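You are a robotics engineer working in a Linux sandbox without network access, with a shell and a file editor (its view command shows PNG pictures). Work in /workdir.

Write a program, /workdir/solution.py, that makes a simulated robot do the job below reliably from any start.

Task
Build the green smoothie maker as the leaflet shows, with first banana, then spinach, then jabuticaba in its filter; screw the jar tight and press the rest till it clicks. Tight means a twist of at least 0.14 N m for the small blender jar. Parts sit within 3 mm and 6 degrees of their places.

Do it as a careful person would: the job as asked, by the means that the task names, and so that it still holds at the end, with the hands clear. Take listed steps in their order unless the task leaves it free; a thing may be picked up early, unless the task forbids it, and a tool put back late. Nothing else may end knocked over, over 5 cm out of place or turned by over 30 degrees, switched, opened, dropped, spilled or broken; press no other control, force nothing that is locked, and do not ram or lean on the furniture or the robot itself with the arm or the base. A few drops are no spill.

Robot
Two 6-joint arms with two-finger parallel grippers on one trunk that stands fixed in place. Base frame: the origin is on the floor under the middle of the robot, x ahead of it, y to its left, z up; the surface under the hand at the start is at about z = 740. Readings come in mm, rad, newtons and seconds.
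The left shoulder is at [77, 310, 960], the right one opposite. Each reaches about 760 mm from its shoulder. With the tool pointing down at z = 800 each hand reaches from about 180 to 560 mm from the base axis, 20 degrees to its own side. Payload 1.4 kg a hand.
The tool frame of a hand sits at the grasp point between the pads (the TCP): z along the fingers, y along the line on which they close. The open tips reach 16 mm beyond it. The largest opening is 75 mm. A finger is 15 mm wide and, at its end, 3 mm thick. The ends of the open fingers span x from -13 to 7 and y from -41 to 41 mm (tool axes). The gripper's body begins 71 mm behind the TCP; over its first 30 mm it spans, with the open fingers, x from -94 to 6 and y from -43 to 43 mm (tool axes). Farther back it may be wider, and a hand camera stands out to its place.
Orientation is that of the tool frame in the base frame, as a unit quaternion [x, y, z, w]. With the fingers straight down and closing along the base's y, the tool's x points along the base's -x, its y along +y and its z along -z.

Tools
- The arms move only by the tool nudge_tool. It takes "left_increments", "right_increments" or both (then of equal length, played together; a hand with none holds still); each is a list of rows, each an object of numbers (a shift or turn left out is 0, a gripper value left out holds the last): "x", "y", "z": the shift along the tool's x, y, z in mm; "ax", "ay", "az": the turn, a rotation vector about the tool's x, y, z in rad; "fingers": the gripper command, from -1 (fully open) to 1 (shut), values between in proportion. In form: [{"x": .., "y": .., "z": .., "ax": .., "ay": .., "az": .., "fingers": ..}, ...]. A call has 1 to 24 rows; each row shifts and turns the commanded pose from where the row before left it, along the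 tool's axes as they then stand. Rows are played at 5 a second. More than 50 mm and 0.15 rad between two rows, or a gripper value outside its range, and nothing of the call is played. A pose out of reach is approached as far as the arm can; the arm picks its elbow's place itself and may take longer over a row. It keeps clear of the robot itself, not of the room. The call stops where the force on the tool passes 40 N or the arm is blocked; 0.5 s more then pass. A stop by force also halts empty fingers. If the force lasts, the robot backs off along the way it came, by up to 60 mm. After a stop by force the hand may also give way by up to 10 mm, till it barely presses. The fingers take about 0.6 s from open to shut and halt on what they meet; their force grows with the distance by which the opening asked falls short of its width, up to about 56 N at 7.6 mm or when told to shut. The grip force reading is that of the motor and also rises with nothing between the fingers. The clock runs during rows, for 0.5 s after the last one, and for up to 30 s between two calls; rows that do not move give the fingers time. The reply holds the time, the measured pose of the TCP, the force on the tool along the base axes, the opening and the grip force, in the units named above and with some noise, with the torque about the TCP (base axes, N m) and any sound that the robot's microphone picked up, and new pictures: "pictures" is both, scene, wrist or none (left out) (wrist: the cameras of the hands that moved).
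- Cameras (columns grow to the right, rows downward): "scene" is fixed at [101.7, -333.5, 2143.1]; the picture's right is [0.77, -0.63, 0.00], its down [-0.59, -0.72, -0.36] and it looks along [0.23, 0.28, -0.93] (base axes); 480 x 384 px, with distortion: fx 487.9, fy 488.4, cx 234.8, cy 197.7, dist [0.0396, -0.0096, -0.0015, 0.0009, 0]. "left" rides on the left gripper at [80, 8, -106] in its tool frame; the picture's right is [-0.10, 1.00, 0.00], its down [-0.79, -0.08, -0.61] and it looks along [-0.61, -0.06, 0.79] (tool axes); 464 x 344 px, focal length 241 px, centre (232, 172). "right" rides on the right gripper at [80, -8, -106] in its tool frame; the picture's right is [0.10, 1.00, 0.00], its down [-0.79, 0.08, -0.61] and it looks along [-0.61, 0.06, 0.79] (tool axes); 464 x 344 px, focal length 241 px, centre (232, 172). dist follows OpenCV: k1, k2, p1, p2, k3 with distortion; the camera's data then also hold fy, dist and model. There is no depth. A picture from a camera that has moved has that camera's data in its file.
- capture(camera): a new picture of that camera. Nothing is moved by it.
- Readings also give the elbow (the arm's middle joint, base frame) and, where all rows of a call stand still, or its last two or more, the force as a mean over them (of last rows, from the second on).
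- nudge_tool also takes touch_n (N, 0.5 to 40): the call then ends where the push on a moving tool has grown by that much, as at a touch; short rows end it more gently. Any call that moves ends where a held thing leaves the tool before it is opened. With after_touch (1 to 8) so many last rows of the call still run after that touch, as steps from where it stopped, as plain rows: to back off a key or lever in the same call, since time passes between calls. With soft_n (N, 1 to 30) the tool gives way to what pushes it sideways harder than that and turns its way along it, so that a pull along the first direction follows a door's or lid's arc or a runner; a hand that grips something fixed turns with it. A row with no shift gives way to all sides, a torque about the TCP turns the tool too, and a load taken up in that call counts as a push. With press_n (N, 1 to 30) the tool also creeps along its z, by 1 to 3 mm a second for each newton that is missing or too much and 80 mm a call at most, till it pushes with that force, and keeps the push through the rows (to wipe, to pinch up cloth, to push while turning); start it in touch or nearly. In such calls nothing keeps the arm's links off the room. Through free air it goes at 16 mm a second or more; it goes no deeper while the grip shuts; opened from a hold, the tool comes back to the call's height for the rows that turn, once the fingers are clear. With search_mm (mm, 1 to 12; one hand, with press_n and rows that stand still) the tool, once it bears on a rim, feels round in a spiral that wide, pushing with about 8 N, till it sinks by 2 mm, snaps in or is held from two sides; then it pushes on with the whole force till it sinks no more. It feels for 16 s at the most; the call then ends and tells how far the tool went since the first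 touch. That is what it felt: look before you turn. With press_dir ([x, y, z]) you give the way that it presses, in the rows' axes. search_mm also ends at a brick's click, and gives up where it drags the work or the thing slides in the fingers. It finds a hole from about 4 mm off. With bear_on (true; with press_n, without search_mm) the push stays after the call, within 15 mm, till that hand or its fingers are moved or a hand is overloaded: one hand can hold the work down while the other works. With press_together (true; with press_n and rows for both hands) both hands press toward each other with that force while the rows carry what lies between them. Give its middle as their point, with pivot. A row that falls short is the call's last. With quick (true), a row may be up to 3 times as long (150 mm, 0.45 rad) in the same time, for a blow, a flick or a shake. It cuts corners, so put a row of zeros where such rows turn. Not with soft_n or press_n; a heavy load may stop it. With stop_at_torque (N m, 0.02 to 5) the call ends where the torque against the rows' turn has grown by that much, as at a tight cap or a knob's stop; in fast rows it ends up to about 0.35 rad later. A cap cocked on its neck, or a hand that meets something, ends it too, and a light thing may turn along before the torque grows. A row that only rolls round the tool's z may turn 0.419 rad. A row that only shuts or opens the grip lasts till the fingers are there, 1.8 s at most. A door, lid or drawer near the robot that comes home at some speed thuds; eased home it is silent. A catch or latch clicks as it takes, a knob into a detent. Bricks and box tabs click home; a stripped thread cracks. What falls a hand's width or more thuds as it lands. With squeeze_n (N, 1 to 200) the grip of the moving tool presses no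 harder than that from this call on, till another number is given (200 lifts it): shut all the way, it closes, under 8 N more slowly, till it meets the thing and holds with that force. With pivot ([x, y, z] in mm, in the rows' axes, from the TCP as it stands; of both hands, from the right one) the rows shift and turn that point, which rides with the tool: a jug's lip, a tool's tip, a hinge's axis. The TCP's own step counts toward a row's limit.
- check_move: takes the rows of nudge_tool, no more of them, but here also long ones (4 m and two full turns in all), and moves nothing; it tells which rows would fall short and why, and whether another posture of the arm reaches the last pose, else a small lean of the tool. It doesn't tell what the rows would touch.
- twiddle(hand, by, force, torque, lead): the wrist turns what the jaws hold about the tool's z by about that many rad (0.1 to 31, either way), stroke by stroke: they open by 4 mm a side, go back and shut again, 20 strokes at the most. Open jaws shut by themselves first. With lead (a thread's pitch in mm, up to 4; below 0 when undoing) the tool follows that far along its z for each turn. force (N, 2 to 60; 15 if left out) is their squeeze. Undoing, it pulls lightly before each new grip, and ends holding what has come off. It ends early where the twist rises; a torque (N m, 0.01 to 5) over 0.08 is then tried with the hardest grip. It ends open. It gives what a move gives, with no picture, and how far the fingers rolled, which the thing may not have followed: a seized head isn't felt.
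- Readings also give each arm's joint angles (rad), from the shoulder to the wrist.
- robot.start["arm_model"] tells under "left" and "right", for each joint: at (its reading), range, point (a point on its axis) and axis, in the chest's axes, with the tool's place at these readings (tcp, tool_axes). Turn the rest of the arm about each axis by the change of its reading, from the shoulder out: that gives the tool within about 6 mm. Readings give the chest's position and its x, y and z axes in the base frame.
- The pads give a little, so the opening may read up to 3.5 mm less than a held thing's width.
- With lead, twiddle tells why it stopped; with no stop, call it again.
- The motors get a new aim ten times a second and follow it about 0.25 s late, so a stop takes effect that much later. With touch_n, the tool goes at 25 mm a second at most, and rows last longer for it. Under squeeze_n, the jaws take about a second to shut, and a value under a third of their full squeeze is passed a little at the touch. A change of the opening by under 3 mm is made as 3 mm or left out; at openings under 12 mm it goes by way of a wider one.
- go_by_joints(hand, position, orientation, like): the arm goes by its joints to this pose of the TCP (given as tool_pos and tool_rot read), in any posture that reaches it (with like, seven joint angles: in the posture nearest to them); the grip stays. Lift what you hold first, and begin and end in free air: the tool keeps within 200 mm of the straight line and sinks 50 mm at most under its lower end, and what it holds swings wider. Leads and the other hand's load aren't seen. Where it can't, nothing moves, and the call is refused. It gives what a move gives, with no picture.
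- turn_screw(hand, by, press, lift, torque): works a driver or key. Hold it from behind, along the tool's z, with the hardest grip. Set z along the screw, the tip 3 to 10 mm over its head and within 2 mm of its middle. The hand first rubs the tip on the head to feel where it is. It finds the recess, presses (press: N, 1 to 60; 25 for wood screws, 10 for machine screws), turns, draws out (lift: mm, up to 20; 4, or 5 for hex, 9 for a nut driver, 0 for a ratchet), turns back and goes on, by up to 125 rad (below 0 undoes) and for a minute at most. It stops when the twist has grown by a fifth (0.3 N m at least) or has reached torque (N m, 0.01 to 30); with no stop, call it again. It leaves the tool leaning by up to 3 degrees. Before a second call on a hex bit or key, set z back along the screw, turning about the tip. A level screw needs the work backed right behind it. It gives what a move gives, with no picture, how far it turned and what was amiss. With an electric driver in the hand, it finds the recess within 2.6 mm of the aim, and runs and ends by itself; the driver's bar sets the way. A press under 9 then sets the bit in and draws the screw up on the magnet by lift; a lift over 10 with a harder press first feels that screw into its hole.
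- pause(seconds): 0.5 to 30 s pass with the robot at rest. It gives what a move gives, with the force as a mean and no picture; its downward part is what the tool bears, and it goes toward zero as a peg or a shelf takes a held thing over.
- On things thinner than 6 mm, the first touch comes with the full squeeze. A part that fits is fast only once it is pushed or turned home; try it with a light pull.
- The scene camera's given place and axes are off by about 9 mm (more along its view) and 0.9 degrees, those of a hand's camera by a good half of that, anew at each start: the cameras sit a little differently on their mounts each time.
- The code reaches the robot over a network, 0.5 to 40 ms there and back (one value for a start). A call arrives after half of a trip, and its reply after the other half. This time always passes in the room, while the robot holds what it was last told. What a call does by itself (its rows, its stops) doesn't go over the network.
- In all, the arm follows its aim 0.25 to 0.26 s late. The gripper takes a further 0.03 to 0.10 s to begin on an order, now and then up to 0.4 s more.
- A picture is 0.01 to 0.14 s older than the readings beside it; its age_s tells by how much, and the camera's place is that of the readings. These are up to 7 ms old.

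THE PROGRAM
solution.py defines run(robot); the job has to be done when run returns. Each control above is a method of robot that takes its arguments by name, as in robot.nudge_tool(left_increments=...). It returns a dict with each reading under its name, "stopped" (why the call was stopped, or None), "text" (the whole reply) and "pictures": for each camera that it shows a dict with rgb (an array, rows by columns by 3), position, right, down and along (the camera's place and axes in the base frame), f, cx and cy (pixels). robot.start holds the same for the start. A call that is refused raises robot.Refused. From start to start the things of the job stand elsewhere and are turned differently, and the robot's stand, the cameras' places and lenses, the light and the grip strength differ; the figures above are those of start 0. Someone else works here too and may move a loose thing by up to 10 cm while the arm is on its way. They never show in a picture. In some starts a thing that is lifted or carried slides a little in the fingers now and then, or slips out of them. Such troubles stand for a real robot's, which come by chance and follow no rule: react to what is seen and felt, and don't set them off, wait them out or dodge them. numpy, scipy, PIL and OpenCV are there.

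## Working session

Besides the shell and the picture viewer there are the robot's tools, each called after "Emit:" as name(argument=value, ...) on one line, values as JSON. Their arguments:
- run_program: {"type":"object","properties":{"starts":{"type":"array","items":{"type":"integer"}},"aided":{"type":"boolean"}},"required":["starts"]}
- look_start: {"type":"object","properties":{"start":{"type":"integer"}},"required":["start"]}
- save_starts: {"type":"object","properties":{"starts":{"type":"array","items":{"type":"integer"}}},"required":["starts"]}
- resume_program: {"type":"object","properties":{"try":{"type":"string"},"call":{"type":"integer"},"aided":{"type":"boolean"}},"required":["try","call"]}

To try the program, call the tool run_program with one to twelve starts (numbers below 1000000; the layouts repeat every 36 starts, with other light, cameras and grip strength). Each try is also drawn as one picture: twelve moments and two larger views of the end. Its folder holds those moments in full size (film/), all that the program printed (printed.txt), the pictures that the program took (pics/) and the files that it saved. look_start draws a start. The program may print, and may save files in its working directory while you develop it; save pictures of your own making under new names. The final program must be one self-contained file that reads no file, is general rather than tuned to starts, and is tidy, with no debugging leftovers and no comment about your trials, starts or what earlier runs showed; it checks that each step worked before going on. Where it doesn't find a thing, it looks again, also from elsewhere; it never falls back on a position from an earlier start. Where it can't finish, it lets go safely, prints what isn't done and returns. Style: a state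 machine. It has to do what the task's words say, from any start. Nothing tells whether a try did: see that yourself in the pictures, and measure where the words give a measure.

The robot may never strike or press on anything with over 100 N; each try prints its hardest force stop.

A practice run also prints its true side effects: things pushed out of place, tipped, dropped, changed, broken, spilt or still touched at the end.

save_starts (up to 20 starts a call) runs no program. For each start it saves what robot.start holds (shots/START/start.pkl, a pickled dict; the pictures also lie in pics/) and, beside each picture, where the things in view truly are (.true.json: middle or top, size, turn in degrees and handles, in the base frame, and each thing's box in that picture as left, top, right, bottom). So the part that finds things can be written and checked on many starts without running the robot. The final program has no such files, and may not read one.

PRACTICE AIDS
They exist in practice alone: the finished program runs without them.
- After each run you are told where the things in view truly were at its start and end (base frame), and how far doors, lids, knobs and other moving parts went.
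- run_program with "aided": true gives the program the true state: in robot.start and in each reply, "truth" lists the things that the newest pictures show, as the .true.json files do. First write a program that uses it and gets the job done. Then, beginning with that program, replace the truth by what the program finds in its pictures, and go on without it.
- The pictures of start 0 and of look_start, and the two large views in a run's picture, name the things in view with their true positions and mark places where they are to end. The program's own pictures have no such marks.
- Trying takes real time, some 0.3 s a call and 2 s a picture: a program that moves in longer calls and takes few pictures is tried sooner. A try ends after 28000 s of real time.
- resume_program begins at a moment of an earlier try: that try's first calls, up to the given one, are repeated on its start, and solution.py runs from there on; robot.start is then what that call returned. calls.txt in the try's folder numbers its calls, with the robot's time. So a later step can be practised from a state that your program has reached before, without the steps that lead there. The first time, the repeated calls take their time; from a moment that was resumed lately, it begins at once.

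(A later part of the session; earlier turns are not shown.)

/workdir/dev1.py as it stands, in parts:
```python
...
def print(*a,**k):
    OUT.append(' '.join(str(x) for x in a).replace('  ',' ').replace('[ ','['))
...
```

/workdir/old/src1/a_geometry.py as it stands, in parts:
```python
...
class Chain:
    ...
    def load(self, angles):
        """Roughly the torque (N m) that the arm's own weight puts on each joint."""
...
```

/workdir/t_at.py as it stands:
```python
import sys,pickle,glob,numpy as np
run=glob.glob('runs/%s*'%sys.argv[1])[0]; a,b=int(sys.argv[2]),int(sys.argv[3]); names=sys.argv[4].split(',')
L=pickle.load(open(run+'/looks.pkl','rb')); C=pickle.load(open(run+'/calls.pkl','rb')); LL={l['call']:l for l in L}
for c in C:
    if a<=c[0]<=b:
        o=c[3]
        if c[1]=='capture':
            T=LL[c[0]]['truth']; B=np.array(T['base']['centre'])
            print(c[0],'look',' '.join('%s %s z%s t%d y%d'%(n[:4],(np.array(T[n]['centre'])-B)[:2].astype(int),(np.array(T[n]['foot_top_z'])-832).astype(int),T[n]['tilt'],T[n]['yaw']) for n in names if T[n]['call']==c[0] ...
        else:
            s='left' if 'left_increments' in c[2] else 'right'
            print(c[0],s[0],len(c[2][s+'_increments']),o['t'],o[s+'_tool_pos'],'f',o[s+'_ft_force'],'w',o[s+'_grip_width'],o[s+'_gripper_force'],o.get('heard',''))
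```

```bash
cd /workdir && cat > t_calls.py <<'E'
import sys,pickle,glob,numpy as np
np.set_printoptions(precision=3,suppress=True,linewidth=200)
run=glob.glob('runs/%s*'%sys.argv[1])[0]; a,b=int(sys.argv[2]),int(sys.argv[3])
for c in pickle.load(open(run+'/calls.pkl','rb')):
    if a<=c[0]<=b and c[1]!='capture':
        o=c[3]; s='left' if 'left_increments' in c[2] else 'right'
        print(c[0],s[0],len(c[2][s+'_increments']),o[s+'_tool_pos'],np.array(o[s+'_joint angles'])[[0,1,3,4,5,6]],'f',o[s+'_ft_force'],o.get('heard',''))
E
python3 t_calls.py 043_start10 388 400; grep -n -B6 "cannot reach" runs/043_start14/log.txt | cut -c1-150; sed -n '/^class Chain/,$p' src/a_geometry.py
```

```text
388 r 3 [561.1, -59.7, 1005.7] [0.59  0.649 1.056 0.719 2.217 0.63 ] f [-2.0, -1.4, -0.7] 
389 r 7 [561.1, -58.9, 1016.7] [0.592 0.667 0.981 0.784 2.217 0.628] f [-2.1, -1.9, -0.6] 
391 r 17 [603.9, -51.0, 1023.2] [ 0.326  0.843  0.665  0.815  1.152 -0.145] f [3.0, 1.2, 2.0] 
392 r 1 [603.9, -51.1, 1023.1] [ 0.326  0.843  0.665  0.815  1.152 -0.145] f [3.9, 1.6, 1.7] 
393 r 11 [602.0, -49.5, 1001.9] [ 0.332  0.812  0.801  0.723  1.157 -0.148] f [0.9, 0.0, -0.2] 
394 r 11 [603.4, -46.6, 1000.8] [ 0.335  0.843  0.742  0.759  1.164 -0.14 ] f [-2.5, -1.0, -1.6] 
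395 r 9 [604.0, -46.4, 1002.8] [ 0.335  0.874  0.67   0.812  1.164 -0.14 ] f [-0.1, -0.1, 0.9] 
396 r 8 [602.1, -46.2, 1000.7] [ 0.337  0.888  0.644  0.838  1.164 -0.138] f [0.8, 0.2, -0.6] 
397 r 12 [603.6, -46.2, 1001.7] [ 0.337  0.937  0.545  0.906  1.164 -0.14 ] f [1.4, 0.5, 0.0] 
398 r 10 [602.8, -45.9, 1034.6] [ 0.33   0.838  0.644  0.815  1.143 -0.108] f [0.6, 0.3, 0.6] 
399 r 1 [602.9, -45.9, 1034.6] [ 0.33   0.838  0.644  0.815  1.143 -0.108] f [0.3, 0.5, 0.1] 
565- look250 #873 r: lid 0.81 cap 0.51
566-  cap est [-1.9  0.7 223.6] tilt 3.8 | err [0.1 0.2 -0.4] true tilt 3 yaw -51
567-== INSERT cap #874 t1363 try0
568- look251 #875 l: base 0.63 coll 0.68 jar 0.40 -filt 0.00 lid 0.79 cap 0.41
569- look252 #876 r: lid 0.81 cap 0.49
570-  cap est [-0.2  1.5 206.2] tilt 0.2 | err [-0.2 -0.  0.2] true tilt 1 yaw -51
571:insert: the right arm cannot reach [566.  6. 1071.]
class Chain:
    """The kinematics of one arm."""
    JOINTS = [0, 1, 3, 4, 5, 6]
    LEVER = 200.0
    STRAIGHTEST = 0.55      # rad; an elbow that is bent less makes the arm swing

    def __init__(self, model, chest):
        self.home = np.array(model["at"])[self.JOINTS]
        self.limits = np.array(model["range"])[self.JOINTS]
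        self.limits[2, 0] = self.STRAIGHTEST
        self.points = np.array(model["point"])[self.JOINTS] + chest
        self.axes = unit(np.array(model["axis"])[self.JOINTS])
        axes = Rotation.from_matrix(np.array(model["tool_axes"]).T).as_matrix()
        self.tool = pose_of(axes, np.array(model["tcp"]) + chest)

    def forward(self, angles):
        """The tool's pose, and a point on each joint's axis and its direction."""
        pose, points, axes = np.eye(4), [], []
        for point, axis, change in zip(self.points, self.axes, angles - self.home):
            points.append(carry(pose, point))
            axes.append(pose[:3, :3] @ axis)
            pose = pose @ turned_about(point, axis * change)
        return pose @ self.tool, np.array(points), np.array(axes)

    def solve(self, goal, angles, offset):
        """The joint angles nearest to the goal, and by how much they miss it."""
        for _ in range(60):
            pose, points, axes = self.forward(angles)
            miss = change_between(pose, goal) * np.repeat([1, self.LEVER], 3)
            if np.linalg.norm(miss) < 0.02:
                break
            slopes = np.hstack([np.cross(axes, pose[:3, 3] - points), self.LEVER * axes])
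            step = np.linalg.solve(slopes @ slopes.T + 10 * np.eye(6), slopes @ miss)
            angles = np.clip(angles + step * min(1, 0.3 / np.abs(step).max()), *self.limits.T + offset)
        return angles, np.linalg.norm(miss)
```

```bash
cd /workdir && cat > t_goes.py <<'E'
import sys,pickle,glob,numpy as np
np.set_printoptions(precision=1,suppress=True,linewidth=200)
run=glob.glob('runs/%s*'%sys.argv[1])[0]; a,b=int(sys.argv[2]),int(sys.argv[3])
for g in pickle.load(open(run+'/goes.pkl','rb')):
    if a<=g['call']<=b:
        print(g['call'],'want',(g['goal']-g['p0'])[:3,3],'got',(g['p1']-g['p0'])[:3,3],'dq want',1000*(g['qg']-g['q0'])[:4],'got',1000*(g['q1']-g['q0'])[:4],'lag0',1000*g['lag0'][:4],'el %.2f'%g['q1'][2])
E
python3 t_goes.py 043_start10 721 745; python3 t_goes.py 043_start10 390 397; python3 t_goes.py 043_start12 727 740; grep -h "settle" runs/043*/log.txt | awk '{print $NF}' | sort -n | uniq -c | tr '\n' ' '
```

```text
729 want [ 0.  0. -4.] got [0.3 0.7 0.7] dq want [ -0.   -4.6  23.7 -19.1] got [  0. -13.  23. -21.] lag0 [-1.   6.   2.   3.4] el 1.00
730 want [ 0.  0. -4.] got [-0.3  0.5 -0.3] dq want [ -0.   -4.3  23.1 -18.8] got [  0. -14.  28. -23.] lag0 [-1.   0.4  5.  -3.1] el 1.03
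731 want [ 0.  0. -4.] got [-0.2 -0.3 -0.4] dq want [ -0.   -3.9  22.4 -18.5] got [  0.  -5.  14. -14.] lag0 [-1.   1.7  0.1 -0.8] el 1.04
734 want [ 0.  0. -4.] got [-0.8  0.3 -3. ] dq want [ -0.   -3.6  21.9 -18.3] got [  0.  -7.  24. -16.] lag0 [-1.  -6.9  5.  -5. ] el 1.07
736 want [ 0.  0. -4.] got [ 0.   0.5 -2.6] dq want [ -0.   -3.3  21.4 -18. ] got [  0.  -5.  17. -15.] lag0 [-1.  -1.6  3.9 -5. ] el 1.08
738 want [ 0.  0. -4.] got [-0.4 -0.5 -4. ] dq want [ -0.   -2.9  20.7 -17.7] got [  0.  -2.  18. -13.] lag0 [-1.  -4.3 -2.   2. ] el 1.11
741 want [ 0.9 -0.4  4. ] got [-0.4 -1.7  4.8] dq want [  -3.5   51.2 -125.6  114.6] got [  -0.2   44.  -112.   102. ] lag0 [-1. -8.  5. -5.] el 0.99
743 want [ 0.  0. -4.] got [ 0.3  0.6 -2.5] dq want [ -0.   -4.3  23.2 -18.8] got [ -2.  -4.  14. -11.] lag0 [-2.  3.  0.  0.] el 1.00
390 want [43.8  2.6  4.7] got [45.2  3.4  7.8] dq want [-264.4  160.5 -276.9   11.5] got [-263.2  176.  -316.    31. ] lag0 [-0.   0.1 -0.5  0.4] el 0.67
392 want [ -0.7   1.5 -15.1] got [ -0.8  -0.3 -21.1] dq want [  3.5 -27.6 110.1 -79.2] got [  2.2 -31.  136.  -92. ] lag0 [-3.  -7.3  5.  -5. ] el 0.80
393 want [1.1 3.3 6.1] got [ 1.6  3.  -1.3] dq want [  5.3  25.  -69.2  42.8] got [  3.  31. -59.  36.] lag0 [ 3.  -4.6 -5.   5. ] el 0.74
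394 want [-0.4  0.3  7.5] got [0.8 0.3 1.7] dq want [  0.9  13.  -54.6  41.3] got [  0.  31. -72.  53.] lag0 [ 3.  2. -5.  5.] el 0.67
395 want [-1.1  0.1  5.9] got [-1.6  0.3 -2.4] dq want [  0.8   6.  -35.6  29.3] got [  2.  14. -26.  26.] lag0 [ 3. -8.  5. -5.] el 0.64
396 want [ 0.6 -0.2  8.4] got [1.6 0.1 0.6] dq want [ -0.7  33.2 -94.7  64.4] got [  0.  49. -99.  68.] lag0 [ 1.8  0.  -5.   5. ] el 0.55
397 want [-1.  -0.8 31.1] got [-3.2  1.7 34.2] dq want [  -7.9 -106.   128.7 -114.9] got [ -3.2 -99.   99.  -91. ] lag0 [-1.7 -7.8 -0.7  1.4] el 0.64
727 want [  2.7  -0.5 -30.9] got [  3.1   0.6 -14.1] dq want [ -1.2  64.2 -24.3  31.7] got [  0.  47. -44.  29.] lag0 [-3.  -0.8 -5.  -2.1] el 0.62
734 want [ 0.  0. -4.] got [-0.3 -0.2 -0.1] dq want [  0.  -14.2  42.6 -28.5] got [ 0. -5.  8. -6.] lag0 [-1.  8. -5.  5.] el 0.64
735 want [ 0.  0. -4.] got [-0.3 -0.3 -0.1] dq want [  0.  -13.8  42.  -28.1] got [  0. -17.  35. -22.] lag0 [-1. -8.  5. -5.] el 0.67
736 want [ 0.  0. -4.] got [-0.7 -0.7  0.1] dq want [  0.  -12.4  39.  -26.6] got [  0. -32.  65. -46.] lag0 [-1.  -4.8  5.  -5. ] el 0.73
737 want [ 0.  0. -4.] got [-0.4 -1.2  0.2] dq want [  0.  -10.1  34.4 -24.3] got [  0. -21.  40. -28.] lag0 [-1.  8. -5.  5.] el 0.78
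738 want [ 0.  0. -4.] got [-0.3 -0.2 -0.1] dq want [  0.   -9.   32.2 -23.2] got [  0.  -8.  17. -12.] lag0 [-1.   2.9 -0.6 -1.3] el 0.79
740 want [ 1.5  9.9 42.6] got [ 2.6  8.1 36.8] dq want [ 10.8 -37.3 -49.5 -23.6] got [  8.2 -28.  -49.  -17. ] lag0 [-1. -8.  5. -5.] el 0.78
      6 0      40 1      31 2      25 3      23 4      18 5      23 6      11 7      27 8      18 9      11 10      12 11 
```

```bash
cd /workdir && sed -n 266,290p runs/043_start14/log.txt | cut -c1-170; python3 t_calls.py 043_start14 362 378 | cut -c1-130
```

```text
 look122 #356 r: jar 0.49
  jar est [-2. -0.9 34.3] tilt 0.0 | err [-1.1 0.2 -1.7] true tilt 1 yaw -75
== RELEASE jar #356 t519 try0
== CHECK jar #360 t526 try0
 look123 #361 l: base 0.55 coll 0.75 jar 0.43
 look124 #362 r: jar 0.27
  jar est [0.9 -0.9 35.8] tilt 1.1 | err [0.8 0.2 0.8] true tilt 0 yaw -75
== SCREW jar #362 t526 try0
 look125 #363 l: base 0.55 coll 0.75
  settle [-0.3 -2.  3.7] -> [-0.7 0.5 -2.3] 7
  #374 t546 r {'squeeze_n': 7} f [0.1 0.9 -0.2] w 0.0 gf 0.1 | 
  #375 t547 r {'squeeze_n': 200} f [-0.6 1.4 0.8] w 0.0 gf 0.0 | 
screw: the fingers missed the jar's rim
== RECOVER jar #375 t547 try1
 look126 #379 l: base 0.68 coll 0.73
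== CHECK jar #379 t552 try1
 look127 #380 l: base 0.68 coll 0.78 jar 0.47(2)
 look128 #381 r: jar 0.34(4)
  jar est [0.4 -0.1 36.6] tilt 0.7 | err [0.6 0.2 -0.4] true tilt 0 yaw -74
== SCREW jar #381 t552 try1
 look129 #382 l: base 0.66 coll 0.80
  settle [-2.4 -2.6 4.5] -> [-0.4 0.3 1.1] 3
  #388 t564 r {'squeeze_n': 7} f [0.5 1.2 1. ] w 3.2 gf 17.6 | 
  #389 t565 r {'squeeze_n': 200} f [1.4 0.4 0.1] w 3.2 gf 17.1 |  tw-0.01
 look130 #395 l:
364 r 9 [605.2, -32.3, 1033.3] [ 0.365  0.77   0.803  0.66   1.171 -0.227] f [-0.3, 0.5, 1.2] 
365 r 1 [605.2, -32.3, 1033.3] [ 0.365  0.77   0.803  0.66   1.171 -0.227] f [0.2, 1.1, -0.2] 
366 r 8 [609.5, -29.3, 1031.9] [ 0.367  0.759  0.848  0.595  1.173 -0.223] f [1.3, 0.4, 1.2] 
367 r 5 [608.6, -27.2, 1032.1] [ 0.367  0.757  0.853  0.586  1.161 -0.22 ] f [0.3, 0.1, 1.2] 
368 r 7 [609.4, -25.9, 1031.6] [ 0.368  0.75   0.873  0.562  1.161 -0.22 ] f [1.6, 0.4, 1.1] 
369 r 6 [607.0, -28.6, 1029.2] [ 0.368  0.742  0.892  0.565  1.169 -0.22 ] f [-1.5, 0.1, 0.3] 
370 r 6 [606.4, -26.7, 1030.1] [ 0.368  0.744  0.887  0.567  1.159 -0.22 ] f [-0.9, -0.1, -1.3] 
371 r 6 [609.0, -26.8, 1030.0] [ 0.37   0.75   0.878  0.564  1.168 -0.22 ] f [-2.8, -0.7, -2.5] 
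372 r 6 [610.0, -26.7, 1029.4] [ 0.368  0.75   0.885  0.552  1.166 -0.22 ] f [-0.1, -0.1, 1.5] 
373 r 5 [608.2, -27.4, 1025.8] [ 0.368  0.749  0.892  0.559  1.166 -0.22 ] f [-0.5, 0.5, 0.8] 
374 r 3 [608.8, -26.4, 1026.5] [ 0.368  0.75   0.888  0.557  1.164 -0.216] f [0.1, 0.9, -0.2] 
375 r 3 [608.8, -26.4, 1026.5] [ 0.368  0.75   0.888  0.557  1.164 -0.216] f [-0.6, 1.4, 0.8] 
376 r 3 [607.7, -26.7, 1027.1] [ 0.37   0.752  0.878  0.571  1.164 -0.218] f [-2.3, -0.7, -0.6] 
377 r 10 [609.6, -27.3, 1048.8] [ 0.368  0.792  0.719  0.686  1.171 -0.215] f [-2.5, -1.1, -0.8] 
378 r 1 [609.6, -27.3, 1048.8] [ 0.368  0.792  0.719  0.686  1.171 -0.215] f [-2.7, -0.5, -1.3] 
```

```bash
cd /workdir && python3 show3.py 043_start14 124,126,127,128 jar 80,0,400,260; python3 t_at.py 043_start14 360 381 collar,jar | grep look; python3 t_goes.py 043_start14 363 367
```

```text
361 look coll [4 0] z[ 6 48] t0 y-125 jar [  9 -19] z[ 35 185] t0 y-75
362 look coll [4 0] z[ 6 48] t0 y-125 jar [  9 -19] z[ 35 185] t0 y-75
363 look coll [4 0] z[ 6 48] t0 y-125 jar [  9 -19] z[ 35 185] t0 y-75
379 look coll [4 0] z[ 8 50] t0 y-125 jar [  9 -18] z[ 37 187] t0 y-74
380 look coll [4 0] z[ 8 50] t0 y-125 jar [  9 -18] z[ 37 187] t0 y-74
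381 look coll [4 0] z[ 8 50] t0 y-125 jar [  9 -18] z[ 37 187] t0 y-74
363 want [ 66.  -75.4  -2.3] got [ 63.5 -75.6 -12.1] dq want [-275.7  120.8 -167.7   42.4] got [-274.  129. -160.   54.] lag0 [-0.  -8.  -4.6 -3.2] el 0.80
365 want [ 3.2  2.5 -2.2] got [ 4.8  1.9 -1.5] dq want [  1.4 -14.7  52.5 -66.5] got [  0. -11.  45. -65.] lag0 [-3.  -0.3 -5.  -5. ] el 0.85
367 want [ 0.  0. -4.] got [ 1.   0.8 -0.5] dq want [  0.   -4.5  23.9 -19.4] got [  0.  -7.  20. -24.] lag0 [ 3. -6.  0.  0.] el 0.87
```

View /workdir/v.png

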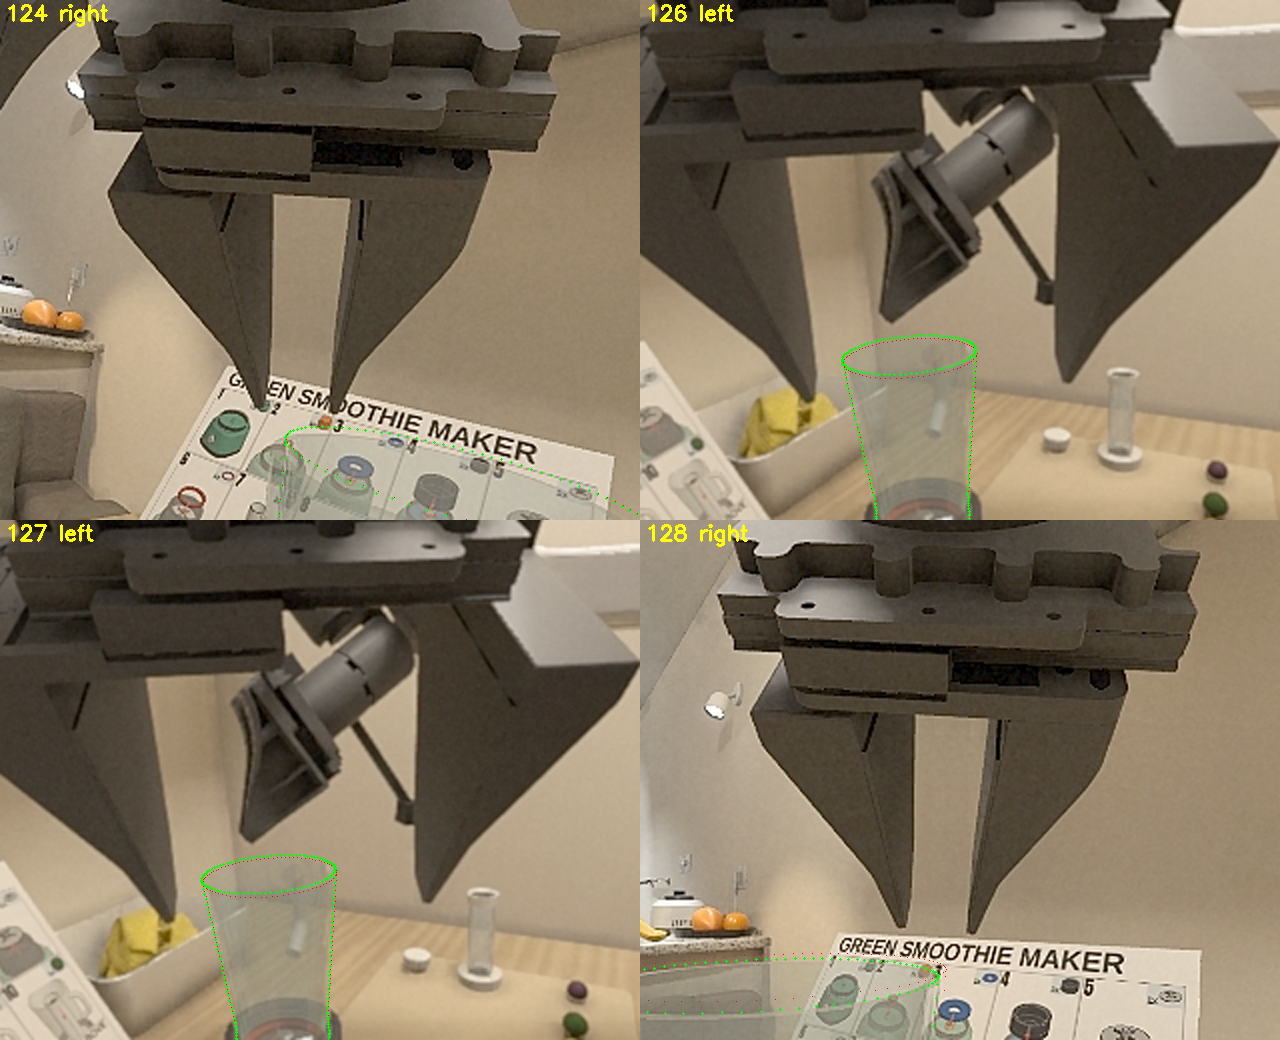

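```bash
cd /workdir && mkdir -p old/v43 && cp src/*.py dev1.py mock.py old/v43/ && cat replay.py && cat mock.py | head -120
```

```text
# replay.py RUN [variant code] : re-runs the estimator over the logged looks
import sys,pickle,glob,cv2,re,numpy as np
src=open('core.py').read()
for a in sys.argv[2:]:
    if '=>' in a:
        x,y=a.split('=>'); assert x in src,x; src=src.replace(x,y)
exec(src+open('dev1.py').read())
import builtins; print=builtins.print
SKIP=[a[1:] for a in sys.argv[2:] if a.startswith('-')]
for run in sorted(glob.glob('runs/%s*'%sys.argv[1])):
    L=pickle.load(open(run+'/looks.pkl','rb')); lines={}
    for l in open(run+'/log.txt'):
        m=re.match(r' look(\d+) #\d+ .:(.*)',l)
        if m: lines[int(m[1])]=re.findall(r'[a-z]{3,4}',m[2])
    i0=next(i for i,l in enumerate(L) if unpack(l['job']).state is State.LOCATE)
    job=unpack(L[i0]['job']); B=job.belief; B.loosen(job.base,spread(0,tilt=float(next((a[1:] for a in sys.argv if a[0]=='+'),0)))); out={}; prev=unpack(L[i0]['job'])
    for i in range(i0,len(L)):
        l=L[i]; J=unpack(l['job']); TRUTH.update(l['truth'])
        if not J.todo: break
        for a,b in zip(job.arms,J.arms):
            before=a.angles
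            for k in ('reading','motors','angles','opening'): setattr(a,k,getattr(b,k))
            B.note_move(a,a.angles-before)
        for n,p in job.parts.items():
            q=J.parts[n]; c=q.carrier
            if not q.found: continue
            c=None if c is None else job.base if c is J.base else job.arms[J.arms.index(c)]
            if c is job.base and (p.carrier is not c or np.linalg.norm(q.local[:3,3]-prev.parts[n].local[:3,3])>.01 and np.abs(q.local[:2,3]).max()<1e-9):
                B.put(p,q.local.copy(),np.sqrt(np.diag(J.belief.doubt)[q.slot]),c)
            elif c is not p.carrier: B.put(p,q.local.copy(),np.r_[1,2,1,np.radians([2,3,2])] if c else spread(10,2,.3),c)
            elif c is None and (not p.found or np.linalg.norm(q.foot-prev.parts[n].foot)>15): B.put(p,q.local.copy(),spread(8,2,.3))
        prev=J
        arm=next(a for a in job.arms if a.side==l['side']); pic=Picture(l['pic'])
        for limb in job.arms: pic.cover_gripper(inverse(arm.camera)@limb.pose,limb.opening,PALM if limb is arm else BODY)
        v=arm.view(pic)
        for s in lines.get(i,[]):
            p=next(p for n,p in job.parts.items() if n[:4]==s)
            if p.carrier is job.base and p.name in SKIP: continue
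            B.sight(v,p,0 if p.carrier is job.base else 3)
        n=J.todo[0].name
        if J.state is State.INSERT and l['side']==J.worker.side and n not in out:
            p=job.parts[n]; out[n]=carry(inverse(job.base.pose)@p.pose,p.shape.height/2*UP)@turn(bearing(job.base.pose[:3,0])*UP).T-(true_foot(n)+p.shape.height/2*UP-true_foot('base'))
    print(run[-6:],' '.join('%s%s'%(n[:4],str(e.round(1)).replace('  ',' ').replace('[ ','[')) for n,e in out.items() if n not in('clutch','pad','impeller')),flush=True)
# mock.py start... [-v] : dry-runs the state machine on an ideal robot with ideal sight
import sys,pickle,json,numpy as np,os,time
from scipy.spatial.transform import Rotation
def ups(fr):
    while fr: yield fr; fr=fr.f_back
def trial(n,verbose,move=None):
    G={'__name__':'builtins'}; exec(compile(''.join(open(f).read() for f in ['/workdir/core.py','/workdir/dev1.py']),'sol','exec'),G); G['DRY']=True
    class Mock:
        Refused=type('Refused',(Exception,),{})
        def __init__(s):
            s.start=st=pickle.load(open('/workdir/shots/%d/start.pkl'%n,'rb')); s.t=0; s.near=(999,''); s.gap={}
            st['truth']=json.load(open('/workdir/shots/%d/pics/000_scene.true.json'%n))['things']
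            for t in st['truth']:
                if move and t['name']=='green motor base': t['centre'][0]+=move[0]; t['centre'][1]+=move[1]
            s.ch={k:G['Chain'](st['arm_model'][k],np.array(st['chest position'])) for k in G['SIDES']}; s.q={k:c.home.copy() for k,c in s.ch.items()}; s.w={k:75. for k in s.q}
            s.aim={k:s.ch[k].forward(s.q[k])[0] for k in s.q}
        def reply(s):
            o={'t':s.t,'stopped':None,'text':'','pictures':s.start['pictures']}; job=G['DEV']['job']
            for a in job.arms:
                k=a.side; q=s.q[k]-a.lead(s.q[k],s.eff.get(k,np.zeros(3)))
                T=s.ch[k].forward(q)[0]; o.update({k+'_tool_pos':T[:3,3].round(1),k+'_tool_rot':Rotation.from_matrix(T[:3,:3]).as_quat(),k+'_joint angles':np.insert(q,2,0),k+'_grip_width':s.w[k],k+'_gripper_force':0,k+'_ft_force':[0,0,0],k+'_wrist_torque':[0,0,.5*(job.screwed+(sys._getframe(1) and s.turning())>6.2)]})
            return o
        eff={}
        def turning(s):
            fr=next((x for x in ups(sys._getframe(1)) if x.f_code.co_name=='stroke' and 'twists' in x.f_locals),None)
            return .08*len(fr.f_locals['twists']) if fr else 0
        def nudge_tool(s,**kw):
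            job=G['DEV']['job']; fr=sys._getframe(3); fn=fr.f_code.co_name
            for a in job.arms:
                k=a.side
                for r in kw.get(k+'_increments',[]):
                    d=np.array([r.get(a,0) for a in('x','y','z','ax','ay','az')]); assert np.linalg.norm(d[:3])<=50 and np.linalg.norm(d[3:])<=.15,d
                    s.aim[k]=s.aim[k]@G['displaced'](np.eye(4),d); s.q[k],miss=s.ch[k].solve(s.aim[k],s.q[k],0); s.t+=.2
                    if 'fingers' in r: s.w[k]=max((1-r['fingers'])*37.5,job.step.width if 'squeeze_n' in kw else 0)
                    key='%s %s'%(job.state.name,job.todo[0].name if job.todo else '')
                    if fn=='follow' and any(x.f_code.co_name=='travel' for x in ups(fr)) and job.base.found and not a.effort.any():
                        c=a.clearance(s.aim[k]); s.gap[key]=min(s.gap.get(key,999),c)
                    dd=np.linalg.norm(s.aim['left'][:3,3]-s.aim['right'][:3,3])
                    if fn=='follow' and dd<s.near[0]: s.near=(dd,key)
                if fn=='push' and k+'_increments' in kw: s.eff={**s.eff,k:fr.f_locals['force']}
            s.t+=.5; o=s.reply()
            if fn=='press': o['heard']='snap'
            return o
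        def capture(s,camera):
            o=s.reply(); o['pictures']={camera:dict(s.start['pictures'][camera],rgb=np.full((344,464,3),120,np.uint8))}; return o
    G['Arm'].STICTION=np.zeros(6); G['Limb'].BACKLASH=np.zeros(6)
    G['fit_mount']=lambda p,m,o:m
    G['Belief'].fit=lambda B,v,p,**k:G['Sighting'](np.zeros(6),np.zeros((6,6)),B.shown_share(v,p))
    G['Belief'].sight=lambda B,v,p,leeway=3:p.found and B.shown_share(v,p)>.2 and B.fit(v,p).share>0
    def search(B,views,p,h):
        if not views: return False
        old=p.local; B.put(p,G['pose_of'](position=G['true_foot'](p.name)*(1,1,0)+G['UP']*p.shape.rests_at),G['spread'](1))
        if max(B.shown_share(v,p) for v in views)>.6: return True
        p.local=old; return False
    G['Belief'].search=search
    G['Belief'].find_bearing=lambda B,views,p,rods,near=0,within=0: np.radians(G['TRUTH']['base']['yaw']-90) if p.name=='base' else near if p.carrier else np.radians(G['TRUTH']['jar']['yaw'])
    G['Picture'].darkening=lambda *a:.2
    r=Mock(); t0=time.time(); G['run'](r); O=G['OUT']
    if verbose: print('\n'.join(l[:170] for l in O if not l.startswith('  final')))
    else:
        print(n,G['true_foot']('base')[:2].round(),' '.join(l.split()[4]+('/'+l.split()[2] if abs(float(l.split()[2]))>.01 else '') for l in O if l.startswith('   grip')),'|',[l for l in O if l.startswith('END')][0][4:-15],'arms %.0f %s'%r.near,{k:round(v) for k,v in r.gap.items() if v<4})
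        for l in O:
            if not l.startswith((' ','==','END','The smoothie')): print('      ',l[:1500])
if __name__=='__main__':
    mv=[tuple(map(float,a[1:].split(','))) for a in sys.argv if a.startswith('m') and ',' in a]
    for a in sys.argv[1:]:
        if a.isdigit(): trial(int(a),'-v' in sys.argv,mv[0] if mv else None)
```

```bash
cd /workdir && wc -l src/* && cat build.sh && cat src/a_geometry.py src/b_shapes.py
```

```text
  134 src/a_geometry.py
   99 src/b_shapes.py
  180 src/c_vision.py
  349 src/d_belief.py
  281 src/e_arm.py
  669 src/f_job.py
 1712 total
#!/bin/bash
# build.sh [extra files...] -> solution.py (dev build when extras are given)
cd /workdir; cat src/[a-z]_*.py "$@" > solution.py; cat src/[a-z]_*.py > core.py; python3 -m py_compile solution.py
"""Builds the smoothie maker of the leaflet, part by part, on its motor base.

All parts are round, so they are found and followed by fitting their known rims to the edges in
the hand cameras' pictures. The same fit tells how far each arm truly lies from its readings.
Lengths are in mm, in the base frame unless a name says otherwise.
"""
import re
from copy import copy
from dataclasses import dataclass
from enum import Enum, auto
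from itertools import product

import cv2
import numpy as np
from scipy.linalg import block_diag
from scipy.spatial.transform import Rotation

UP = np.array([0.0, 0.0, 1.0])
SIDES = ("left", "right")
TABLE_Z = 740.0
BOARD_Z = 748.0
RIB_Z = 755.0
DECK_Z = 832.0


# ---------------------------------------------------------------- geometry

def unit(v):
    return v / np.maximum(np.linalg.norm(v, axis=-1, keepdims=True), 1e-9)


def turn(rotvec):
    return cv2.Rodrigues(np.asarray(rotvec, float))[0]


def rotvec_of(rotation):
    return Rotation.from_matrix(rotation).as_rotvec()


def pose_of(rotation=np.eye(3), position=(0, 0, 0)):
    pose = np.eye(4)
    pose[:3, :3], pose[:3, 3] = rotation, position
    return pose


def inverse(pose):
    return pose_of(pose[:3, :3].T, -pose[:3, :3].T @ pose[:3, 3])


def carry(pose, points):
    return np.asarray(points, float) @ pose[:3, :3].T + pose[:3, 3]


def shifted(pose, shift):
    return pose_of(pose[:3, :3], pose[:3, 3] + shift)


def turned_about(point, rotvec):
    """The motion that turns everything by rotvec about the point."""
    rotation = turn(rotvec)
    return pose_of(rotation, point - rotation @ point)


def displaced(pose, change):
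    """The pose shifted by the first three numbers and turned in place by the last three."""
    return pose_of(turn(change[3:]) @ pose[:3, :3], pose[:3, 3] + change[:3])


def change_between(start, end):
    return np.r_[end[:3, 3] - start[:3, 3], rotvec_of(end[:3, :3] @ start[:3, :3].T)]


def twist_at(point, axes=np.eye(3)):
    """Maps a shift and a turn at the point, in these axes, to a twist about the origin."""
    return np.block([[axes, np.cross(point, axes.T).T], [np.zeros((3, 3)), axes]])


def heading(yaw):
    return np.array([np.cos(yaw), np.sin(yaw), 0.0])


def bearing(vector):
    return np.arctan2(vector[1], vector[0])


def wrapped(angle):
    return (angle + np.pi) % (2 * np.pi) - np.pi


def tilt_of(pose):
    """Degrees between a part's axis and the vertical."""
    return np.degrees(np.arccos(np.clip(pose[2, 2], -1, 1)))


def leaning(yaw, pitch):
    """Tool axes with the fingers swung from straight down by pitch (degrees) toward yaw (rad)."""
    return turn(yaw * UP) @ turn([0, -np.radians(pitch), 0]) @ np.diag([-1.0, 1.0, -1.0])


class Chain:
    """The kinematics of one arm."""
    JOINTS = [0, 1, 3, 4, 5, 6]
    LEVER = 200.0
    STRAIGHTEST = 0.55      # rad; an elbow that is bent less makes the arm swing

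    def __init__(self, model, chest):
        self.home = np.array(model["at"])[self.JOINTS]
        self.limits = np.array(model["range"])[self.JOINTS]
        self.limits[2, 0] = self.STRAIGHTEST
        self.points = np.array(model["point"])[self.JOINTS] + chest
        self.axes = unit(np.array(model["axis"])[self.JOINTS])
        axes = Rotation.from_matrix(np.array(model["tool_axes"]).T).as_matrix()
        self.tool = pose_of(axes, np.array(model["tcp"]) + chest)

    def forward(self, angles):
        """The tool's pose, and a point on each joint's axis and its direction."""
        pose, points, axes = np.eye(4), [], []
        for point, axis, change in zip(self.points, self.axes, angles - self.home):
            points.append(carry(pose, point))
            axes.append(pose[:3, :3] @ axis)
            pose = pose @ turned_about(point, axis * change)
        return pose @ self.tool, np.array(points), np.array(axes)

    def solve(self, goal, angles, offset):
        """The joint angles nearest to the goal, and by how much they miss it."""
        for _ in range(60):
            pose, points, axes = self.forward(angles)
            miss = change_between(pose, goal) * np.repeat([1, self.LEVER], 3)
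            if np.linalg.norm(miss) < 0.02:
                break
            slopes = np.hstack([np.cross(axes, pose[:3, 3] - points), self.LEVER * axes])
            step = np.linalg.solve(slopes @ slopes.T + 10 * np.eye(6), slopes @ miss)
            angles = np.clip(angles + step * min(1, 0.3 / np.abs(step).max()), *self.limits.T + offset)
        return angles, np.linalg.norm(miss)


# ---------------------------------------------------------------- the parts

class Shape:
    """A round part. Each of its profiles runs anticlockwise through corners (radius, height above the foot)."""

    def __init__(self, colour, rests_at, *profiles, housing=(), bulk=(), rubber=False):
        self.colour, self.rests_at, self.rubber = colour, rests_at, rubber
        corners = np.vstack(profiles).astype(float)
        self.radius, self.height = corners.max(0)
        self.pivot = min(self.radius, self.height / 2)      # the height on its axis by which it is lined up
        self.bulk = bulk or [(self.radius, self.height)]
        following = np.concatenate([np.roll(ring, -1) for ring in
                                    np.split(np.arange(len(corners)), np.cumsum([len(p) for p in profiles])[:-1])])
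        sides = corners[following] - corners
        normals = unit(sides[:, ::-1] * (1, -1))
        earlier = normals[np.argsort(following)]
        rims, walls = [], []
        for corner, side, before, after in zip(corners, sides, earlier, normals):
            if corner[0] > 0 and before[0] * after[1] > before[1] * after[0]:
                angles = np.linspace(0, 2 * np.pi, int(max(48, 1.7 * corner[0])), endpoint=False)
                rims += [(*corner, *before, *after, angle) for angle in angles]
            if after[0] > 0.1:
                count = int(np.clip(np.linalg.norm(side) / 2.5, 1, 30))
                walls += [(*(corner + side * (k + 0.5) / count), *after) for k in range(count)]
        rims, self.walls = np.array(rims), np.array(walls)
        self.rims, self.before, self.after = (spun(rims[:, k:k + 2], rims[:, 6]) for k in (0, 2, 4))
        core = np.abs(corners - 0.3 * (normals + earlier) * (corners[:, :1] > 0))
        self.own = np.c_[core, core[following]]
        self.skin = np.vstack([self.own[:0 if colour == "glass" else None]] + [(*a, *b) for a, b in zip(housing, housing[1:])])

    def edges(self, eye):
        """Points on the edges as seen from eye, the way across each edge, and whether that way leads outward."""
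        faces = sum((((eye - self.rims) * normals).sum(1) > 0).astype(int) for normals in (self.before, self.after))
        kept = (faces == 1) | (faces == 2) & ((self.before * self.after).sum(1) < 0.5)
        rims = self.rims[kept]
        across = unit(np.cross(np.cross(UP, rims), eye - rims))
        across *= np.sign((across * (self.before + self.after)[kept]).sum(1) + 1e-9)[:, None]
        radius, z, out, up = self.walls.T
        graze = (radius - up * (eye[2] - z) / out) / np.hypot(*eye[:2])
        walls, graze = np.tile(self.walls[abs(graze) < 1], (2, 1)), np.arccos(graze[abs(graze) < 1])
        angles = bearing(eye) + np.r_[graze, -graze]
        return (np.vstack([rims, spun(walls[:, :2], angles)]), np.vstack([across, spun(walls[:, 2:], angles)]),
                np.r_[faces[kept] == 1, np.ones(len(walls), bool)])


def spun(flat, angles):
    return np.c_[flat[:, 0] * np.cos(angles), flat[:, 0] * np.sin(angles), flat[:, 1]]


def ball(radius):
    angles = np.linspace(0, np.pi, 13)
    return np.round(radius * np.c_[np.sin(angles), 1 - np.cos(angles)], 3)


def rod(colour, radius, start, end):
    """A cylinder between two points (radius, height) beside a part's axis: its shape and its pose on the part."""
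    out, up = np.subtract(end, start)
    length = np.hypot(out, up)
    return (Shape(colour, 0, [(0, 0), (radius, 0), (radius, length), (0, length)]),
            pose_of(turn([0, np.arctan2(out, up), 0]), (start[0], 0, start[1])))


def hidden_by(faces, pose, points):
    """Which points, in a camera's frame, lie behind these cone faces of a part that stands at pose."""
    starts, eye = carry(inverse(pose), points), inverse(pose)[:3, 3]
    rays = eye - starts
    r0, z0, r1, z1 = faces.T[:, :, None]
    rise = z1 - z0 + 1e-3
    radius, growth = r0 + (r1 - r0) * (starts[:, 2] - z0) / rise, (r1 - r0) * rays[:, 2] / rise
    a = (rays[:, :2] ** 2).sum(1) - growth ** 2
    b = (rays[:, :2] * starts[:, :2]).sum(1) - radius * growth
    room = b ** 2 - a * ((starts[:, :2] ** 2).sum(1) - radius ** 2)
    cuts = (np.sqrt(np.abs(room)) * np.array([-1, 1])[:, None, None] - b) / (a + 1e-9)
    along = (starts[:, 2] + cuts * rays[:, 2] - z0) / rise
    return ((room > 0) & (cuts > 0) & (cuts < 1) & (along >= 0) & (along <= 1)).any((0, 1))


SHAPES = {
    "base": Shape("black", DECK_Z, [(50.4, 0.4), (54.6, 0), (54.5, 14), (53.2, 14), (50.4, 11)],
                  housing=[(66, -92), (66, -22), (57, -2), (0, -2)], bulk=[(55, 14), (82, -5)]),
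    "clutch": Shape("orange", BOARD_Z, [(0, 0), (13, 0), (13, 11), (12.2, 17), (0, 17)]),
    "pad": Shape("blue", RIB_Z, [(18.6, 0), (49.9, 0), (49.9, 6), (18.6, 6)], rubber=True),
    "collar": Shape("black", BOARD_Z, [(16.7, 0), (47.4, 0), (49.3, 2), (49.3, 42), (42.7, 42), (40.7, 40), (40.7, 16), (16.7, 16)]),
    "impeller": Shape("metal", BOARD_Z, [(0, 0), (39.7, 0), (39.7, 4), (7, 4), (7, 22), (0, 22)]),
    "gasket": Shape("red", RIB_Z, [(31.6, 0), (39, 0), (40.1, 1.2), (40.1, 4), (31.6, 4)], rubber=True),
    "jar": Shape("glass", BOARD_Z, [(0, 0), (35.5, 0), (39, 3.5), (38.5, 25), (51, 150), (0, 150)], bulk=[(51, 150), (90, 132)]),
    "filter": Shape("white", BOARD_Z, [(16, 0), (30.4, 0), (30.4, 16.7), (16, 16.7)],
                    [(16, 125), (21, 125), (21, 139), (18.5, 139), (16, 136.3)]),
    "banana": Shape("yellow", BOARD_Z, [(0, 0), (12, 0), (13.9, 2), (13.9, 38), (12, 40), (0, 40)]),
    "spinach": Shape("green", BOARD_Z + 2, ball(14.45)),
    "jabuticaba": Shape("purple", BOARD_Z + 2, ball(13.35)),
    "lid": Shape("black", BOARD_Z, [(17, 0), (43.7, 0), (47.8, 3.8), (47.8, 8), (52.7, 8), (52.7, 13), (23.9, 13), (23.9, 27), (18.2, 27), (17, 26)]),
    "cap": Shape("white", BOARD_Z, [(0, 0), (13.4, 0), (16.8, 1.7), (16.8, 12.2), (20.9, 12.2), (20.9, 26.3), (19.2, 28), (0, 28)]),
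}

KNOB = [rod("bare", 12.7, (63, -45.5), (76, -45.5))]
HANDLE = [rod("white", 6.3, *ends) for ends in (((50, 134.5), (72, 133)), ((79, 124), (79, 82)), ((43, 63), (72, 75)))]
```

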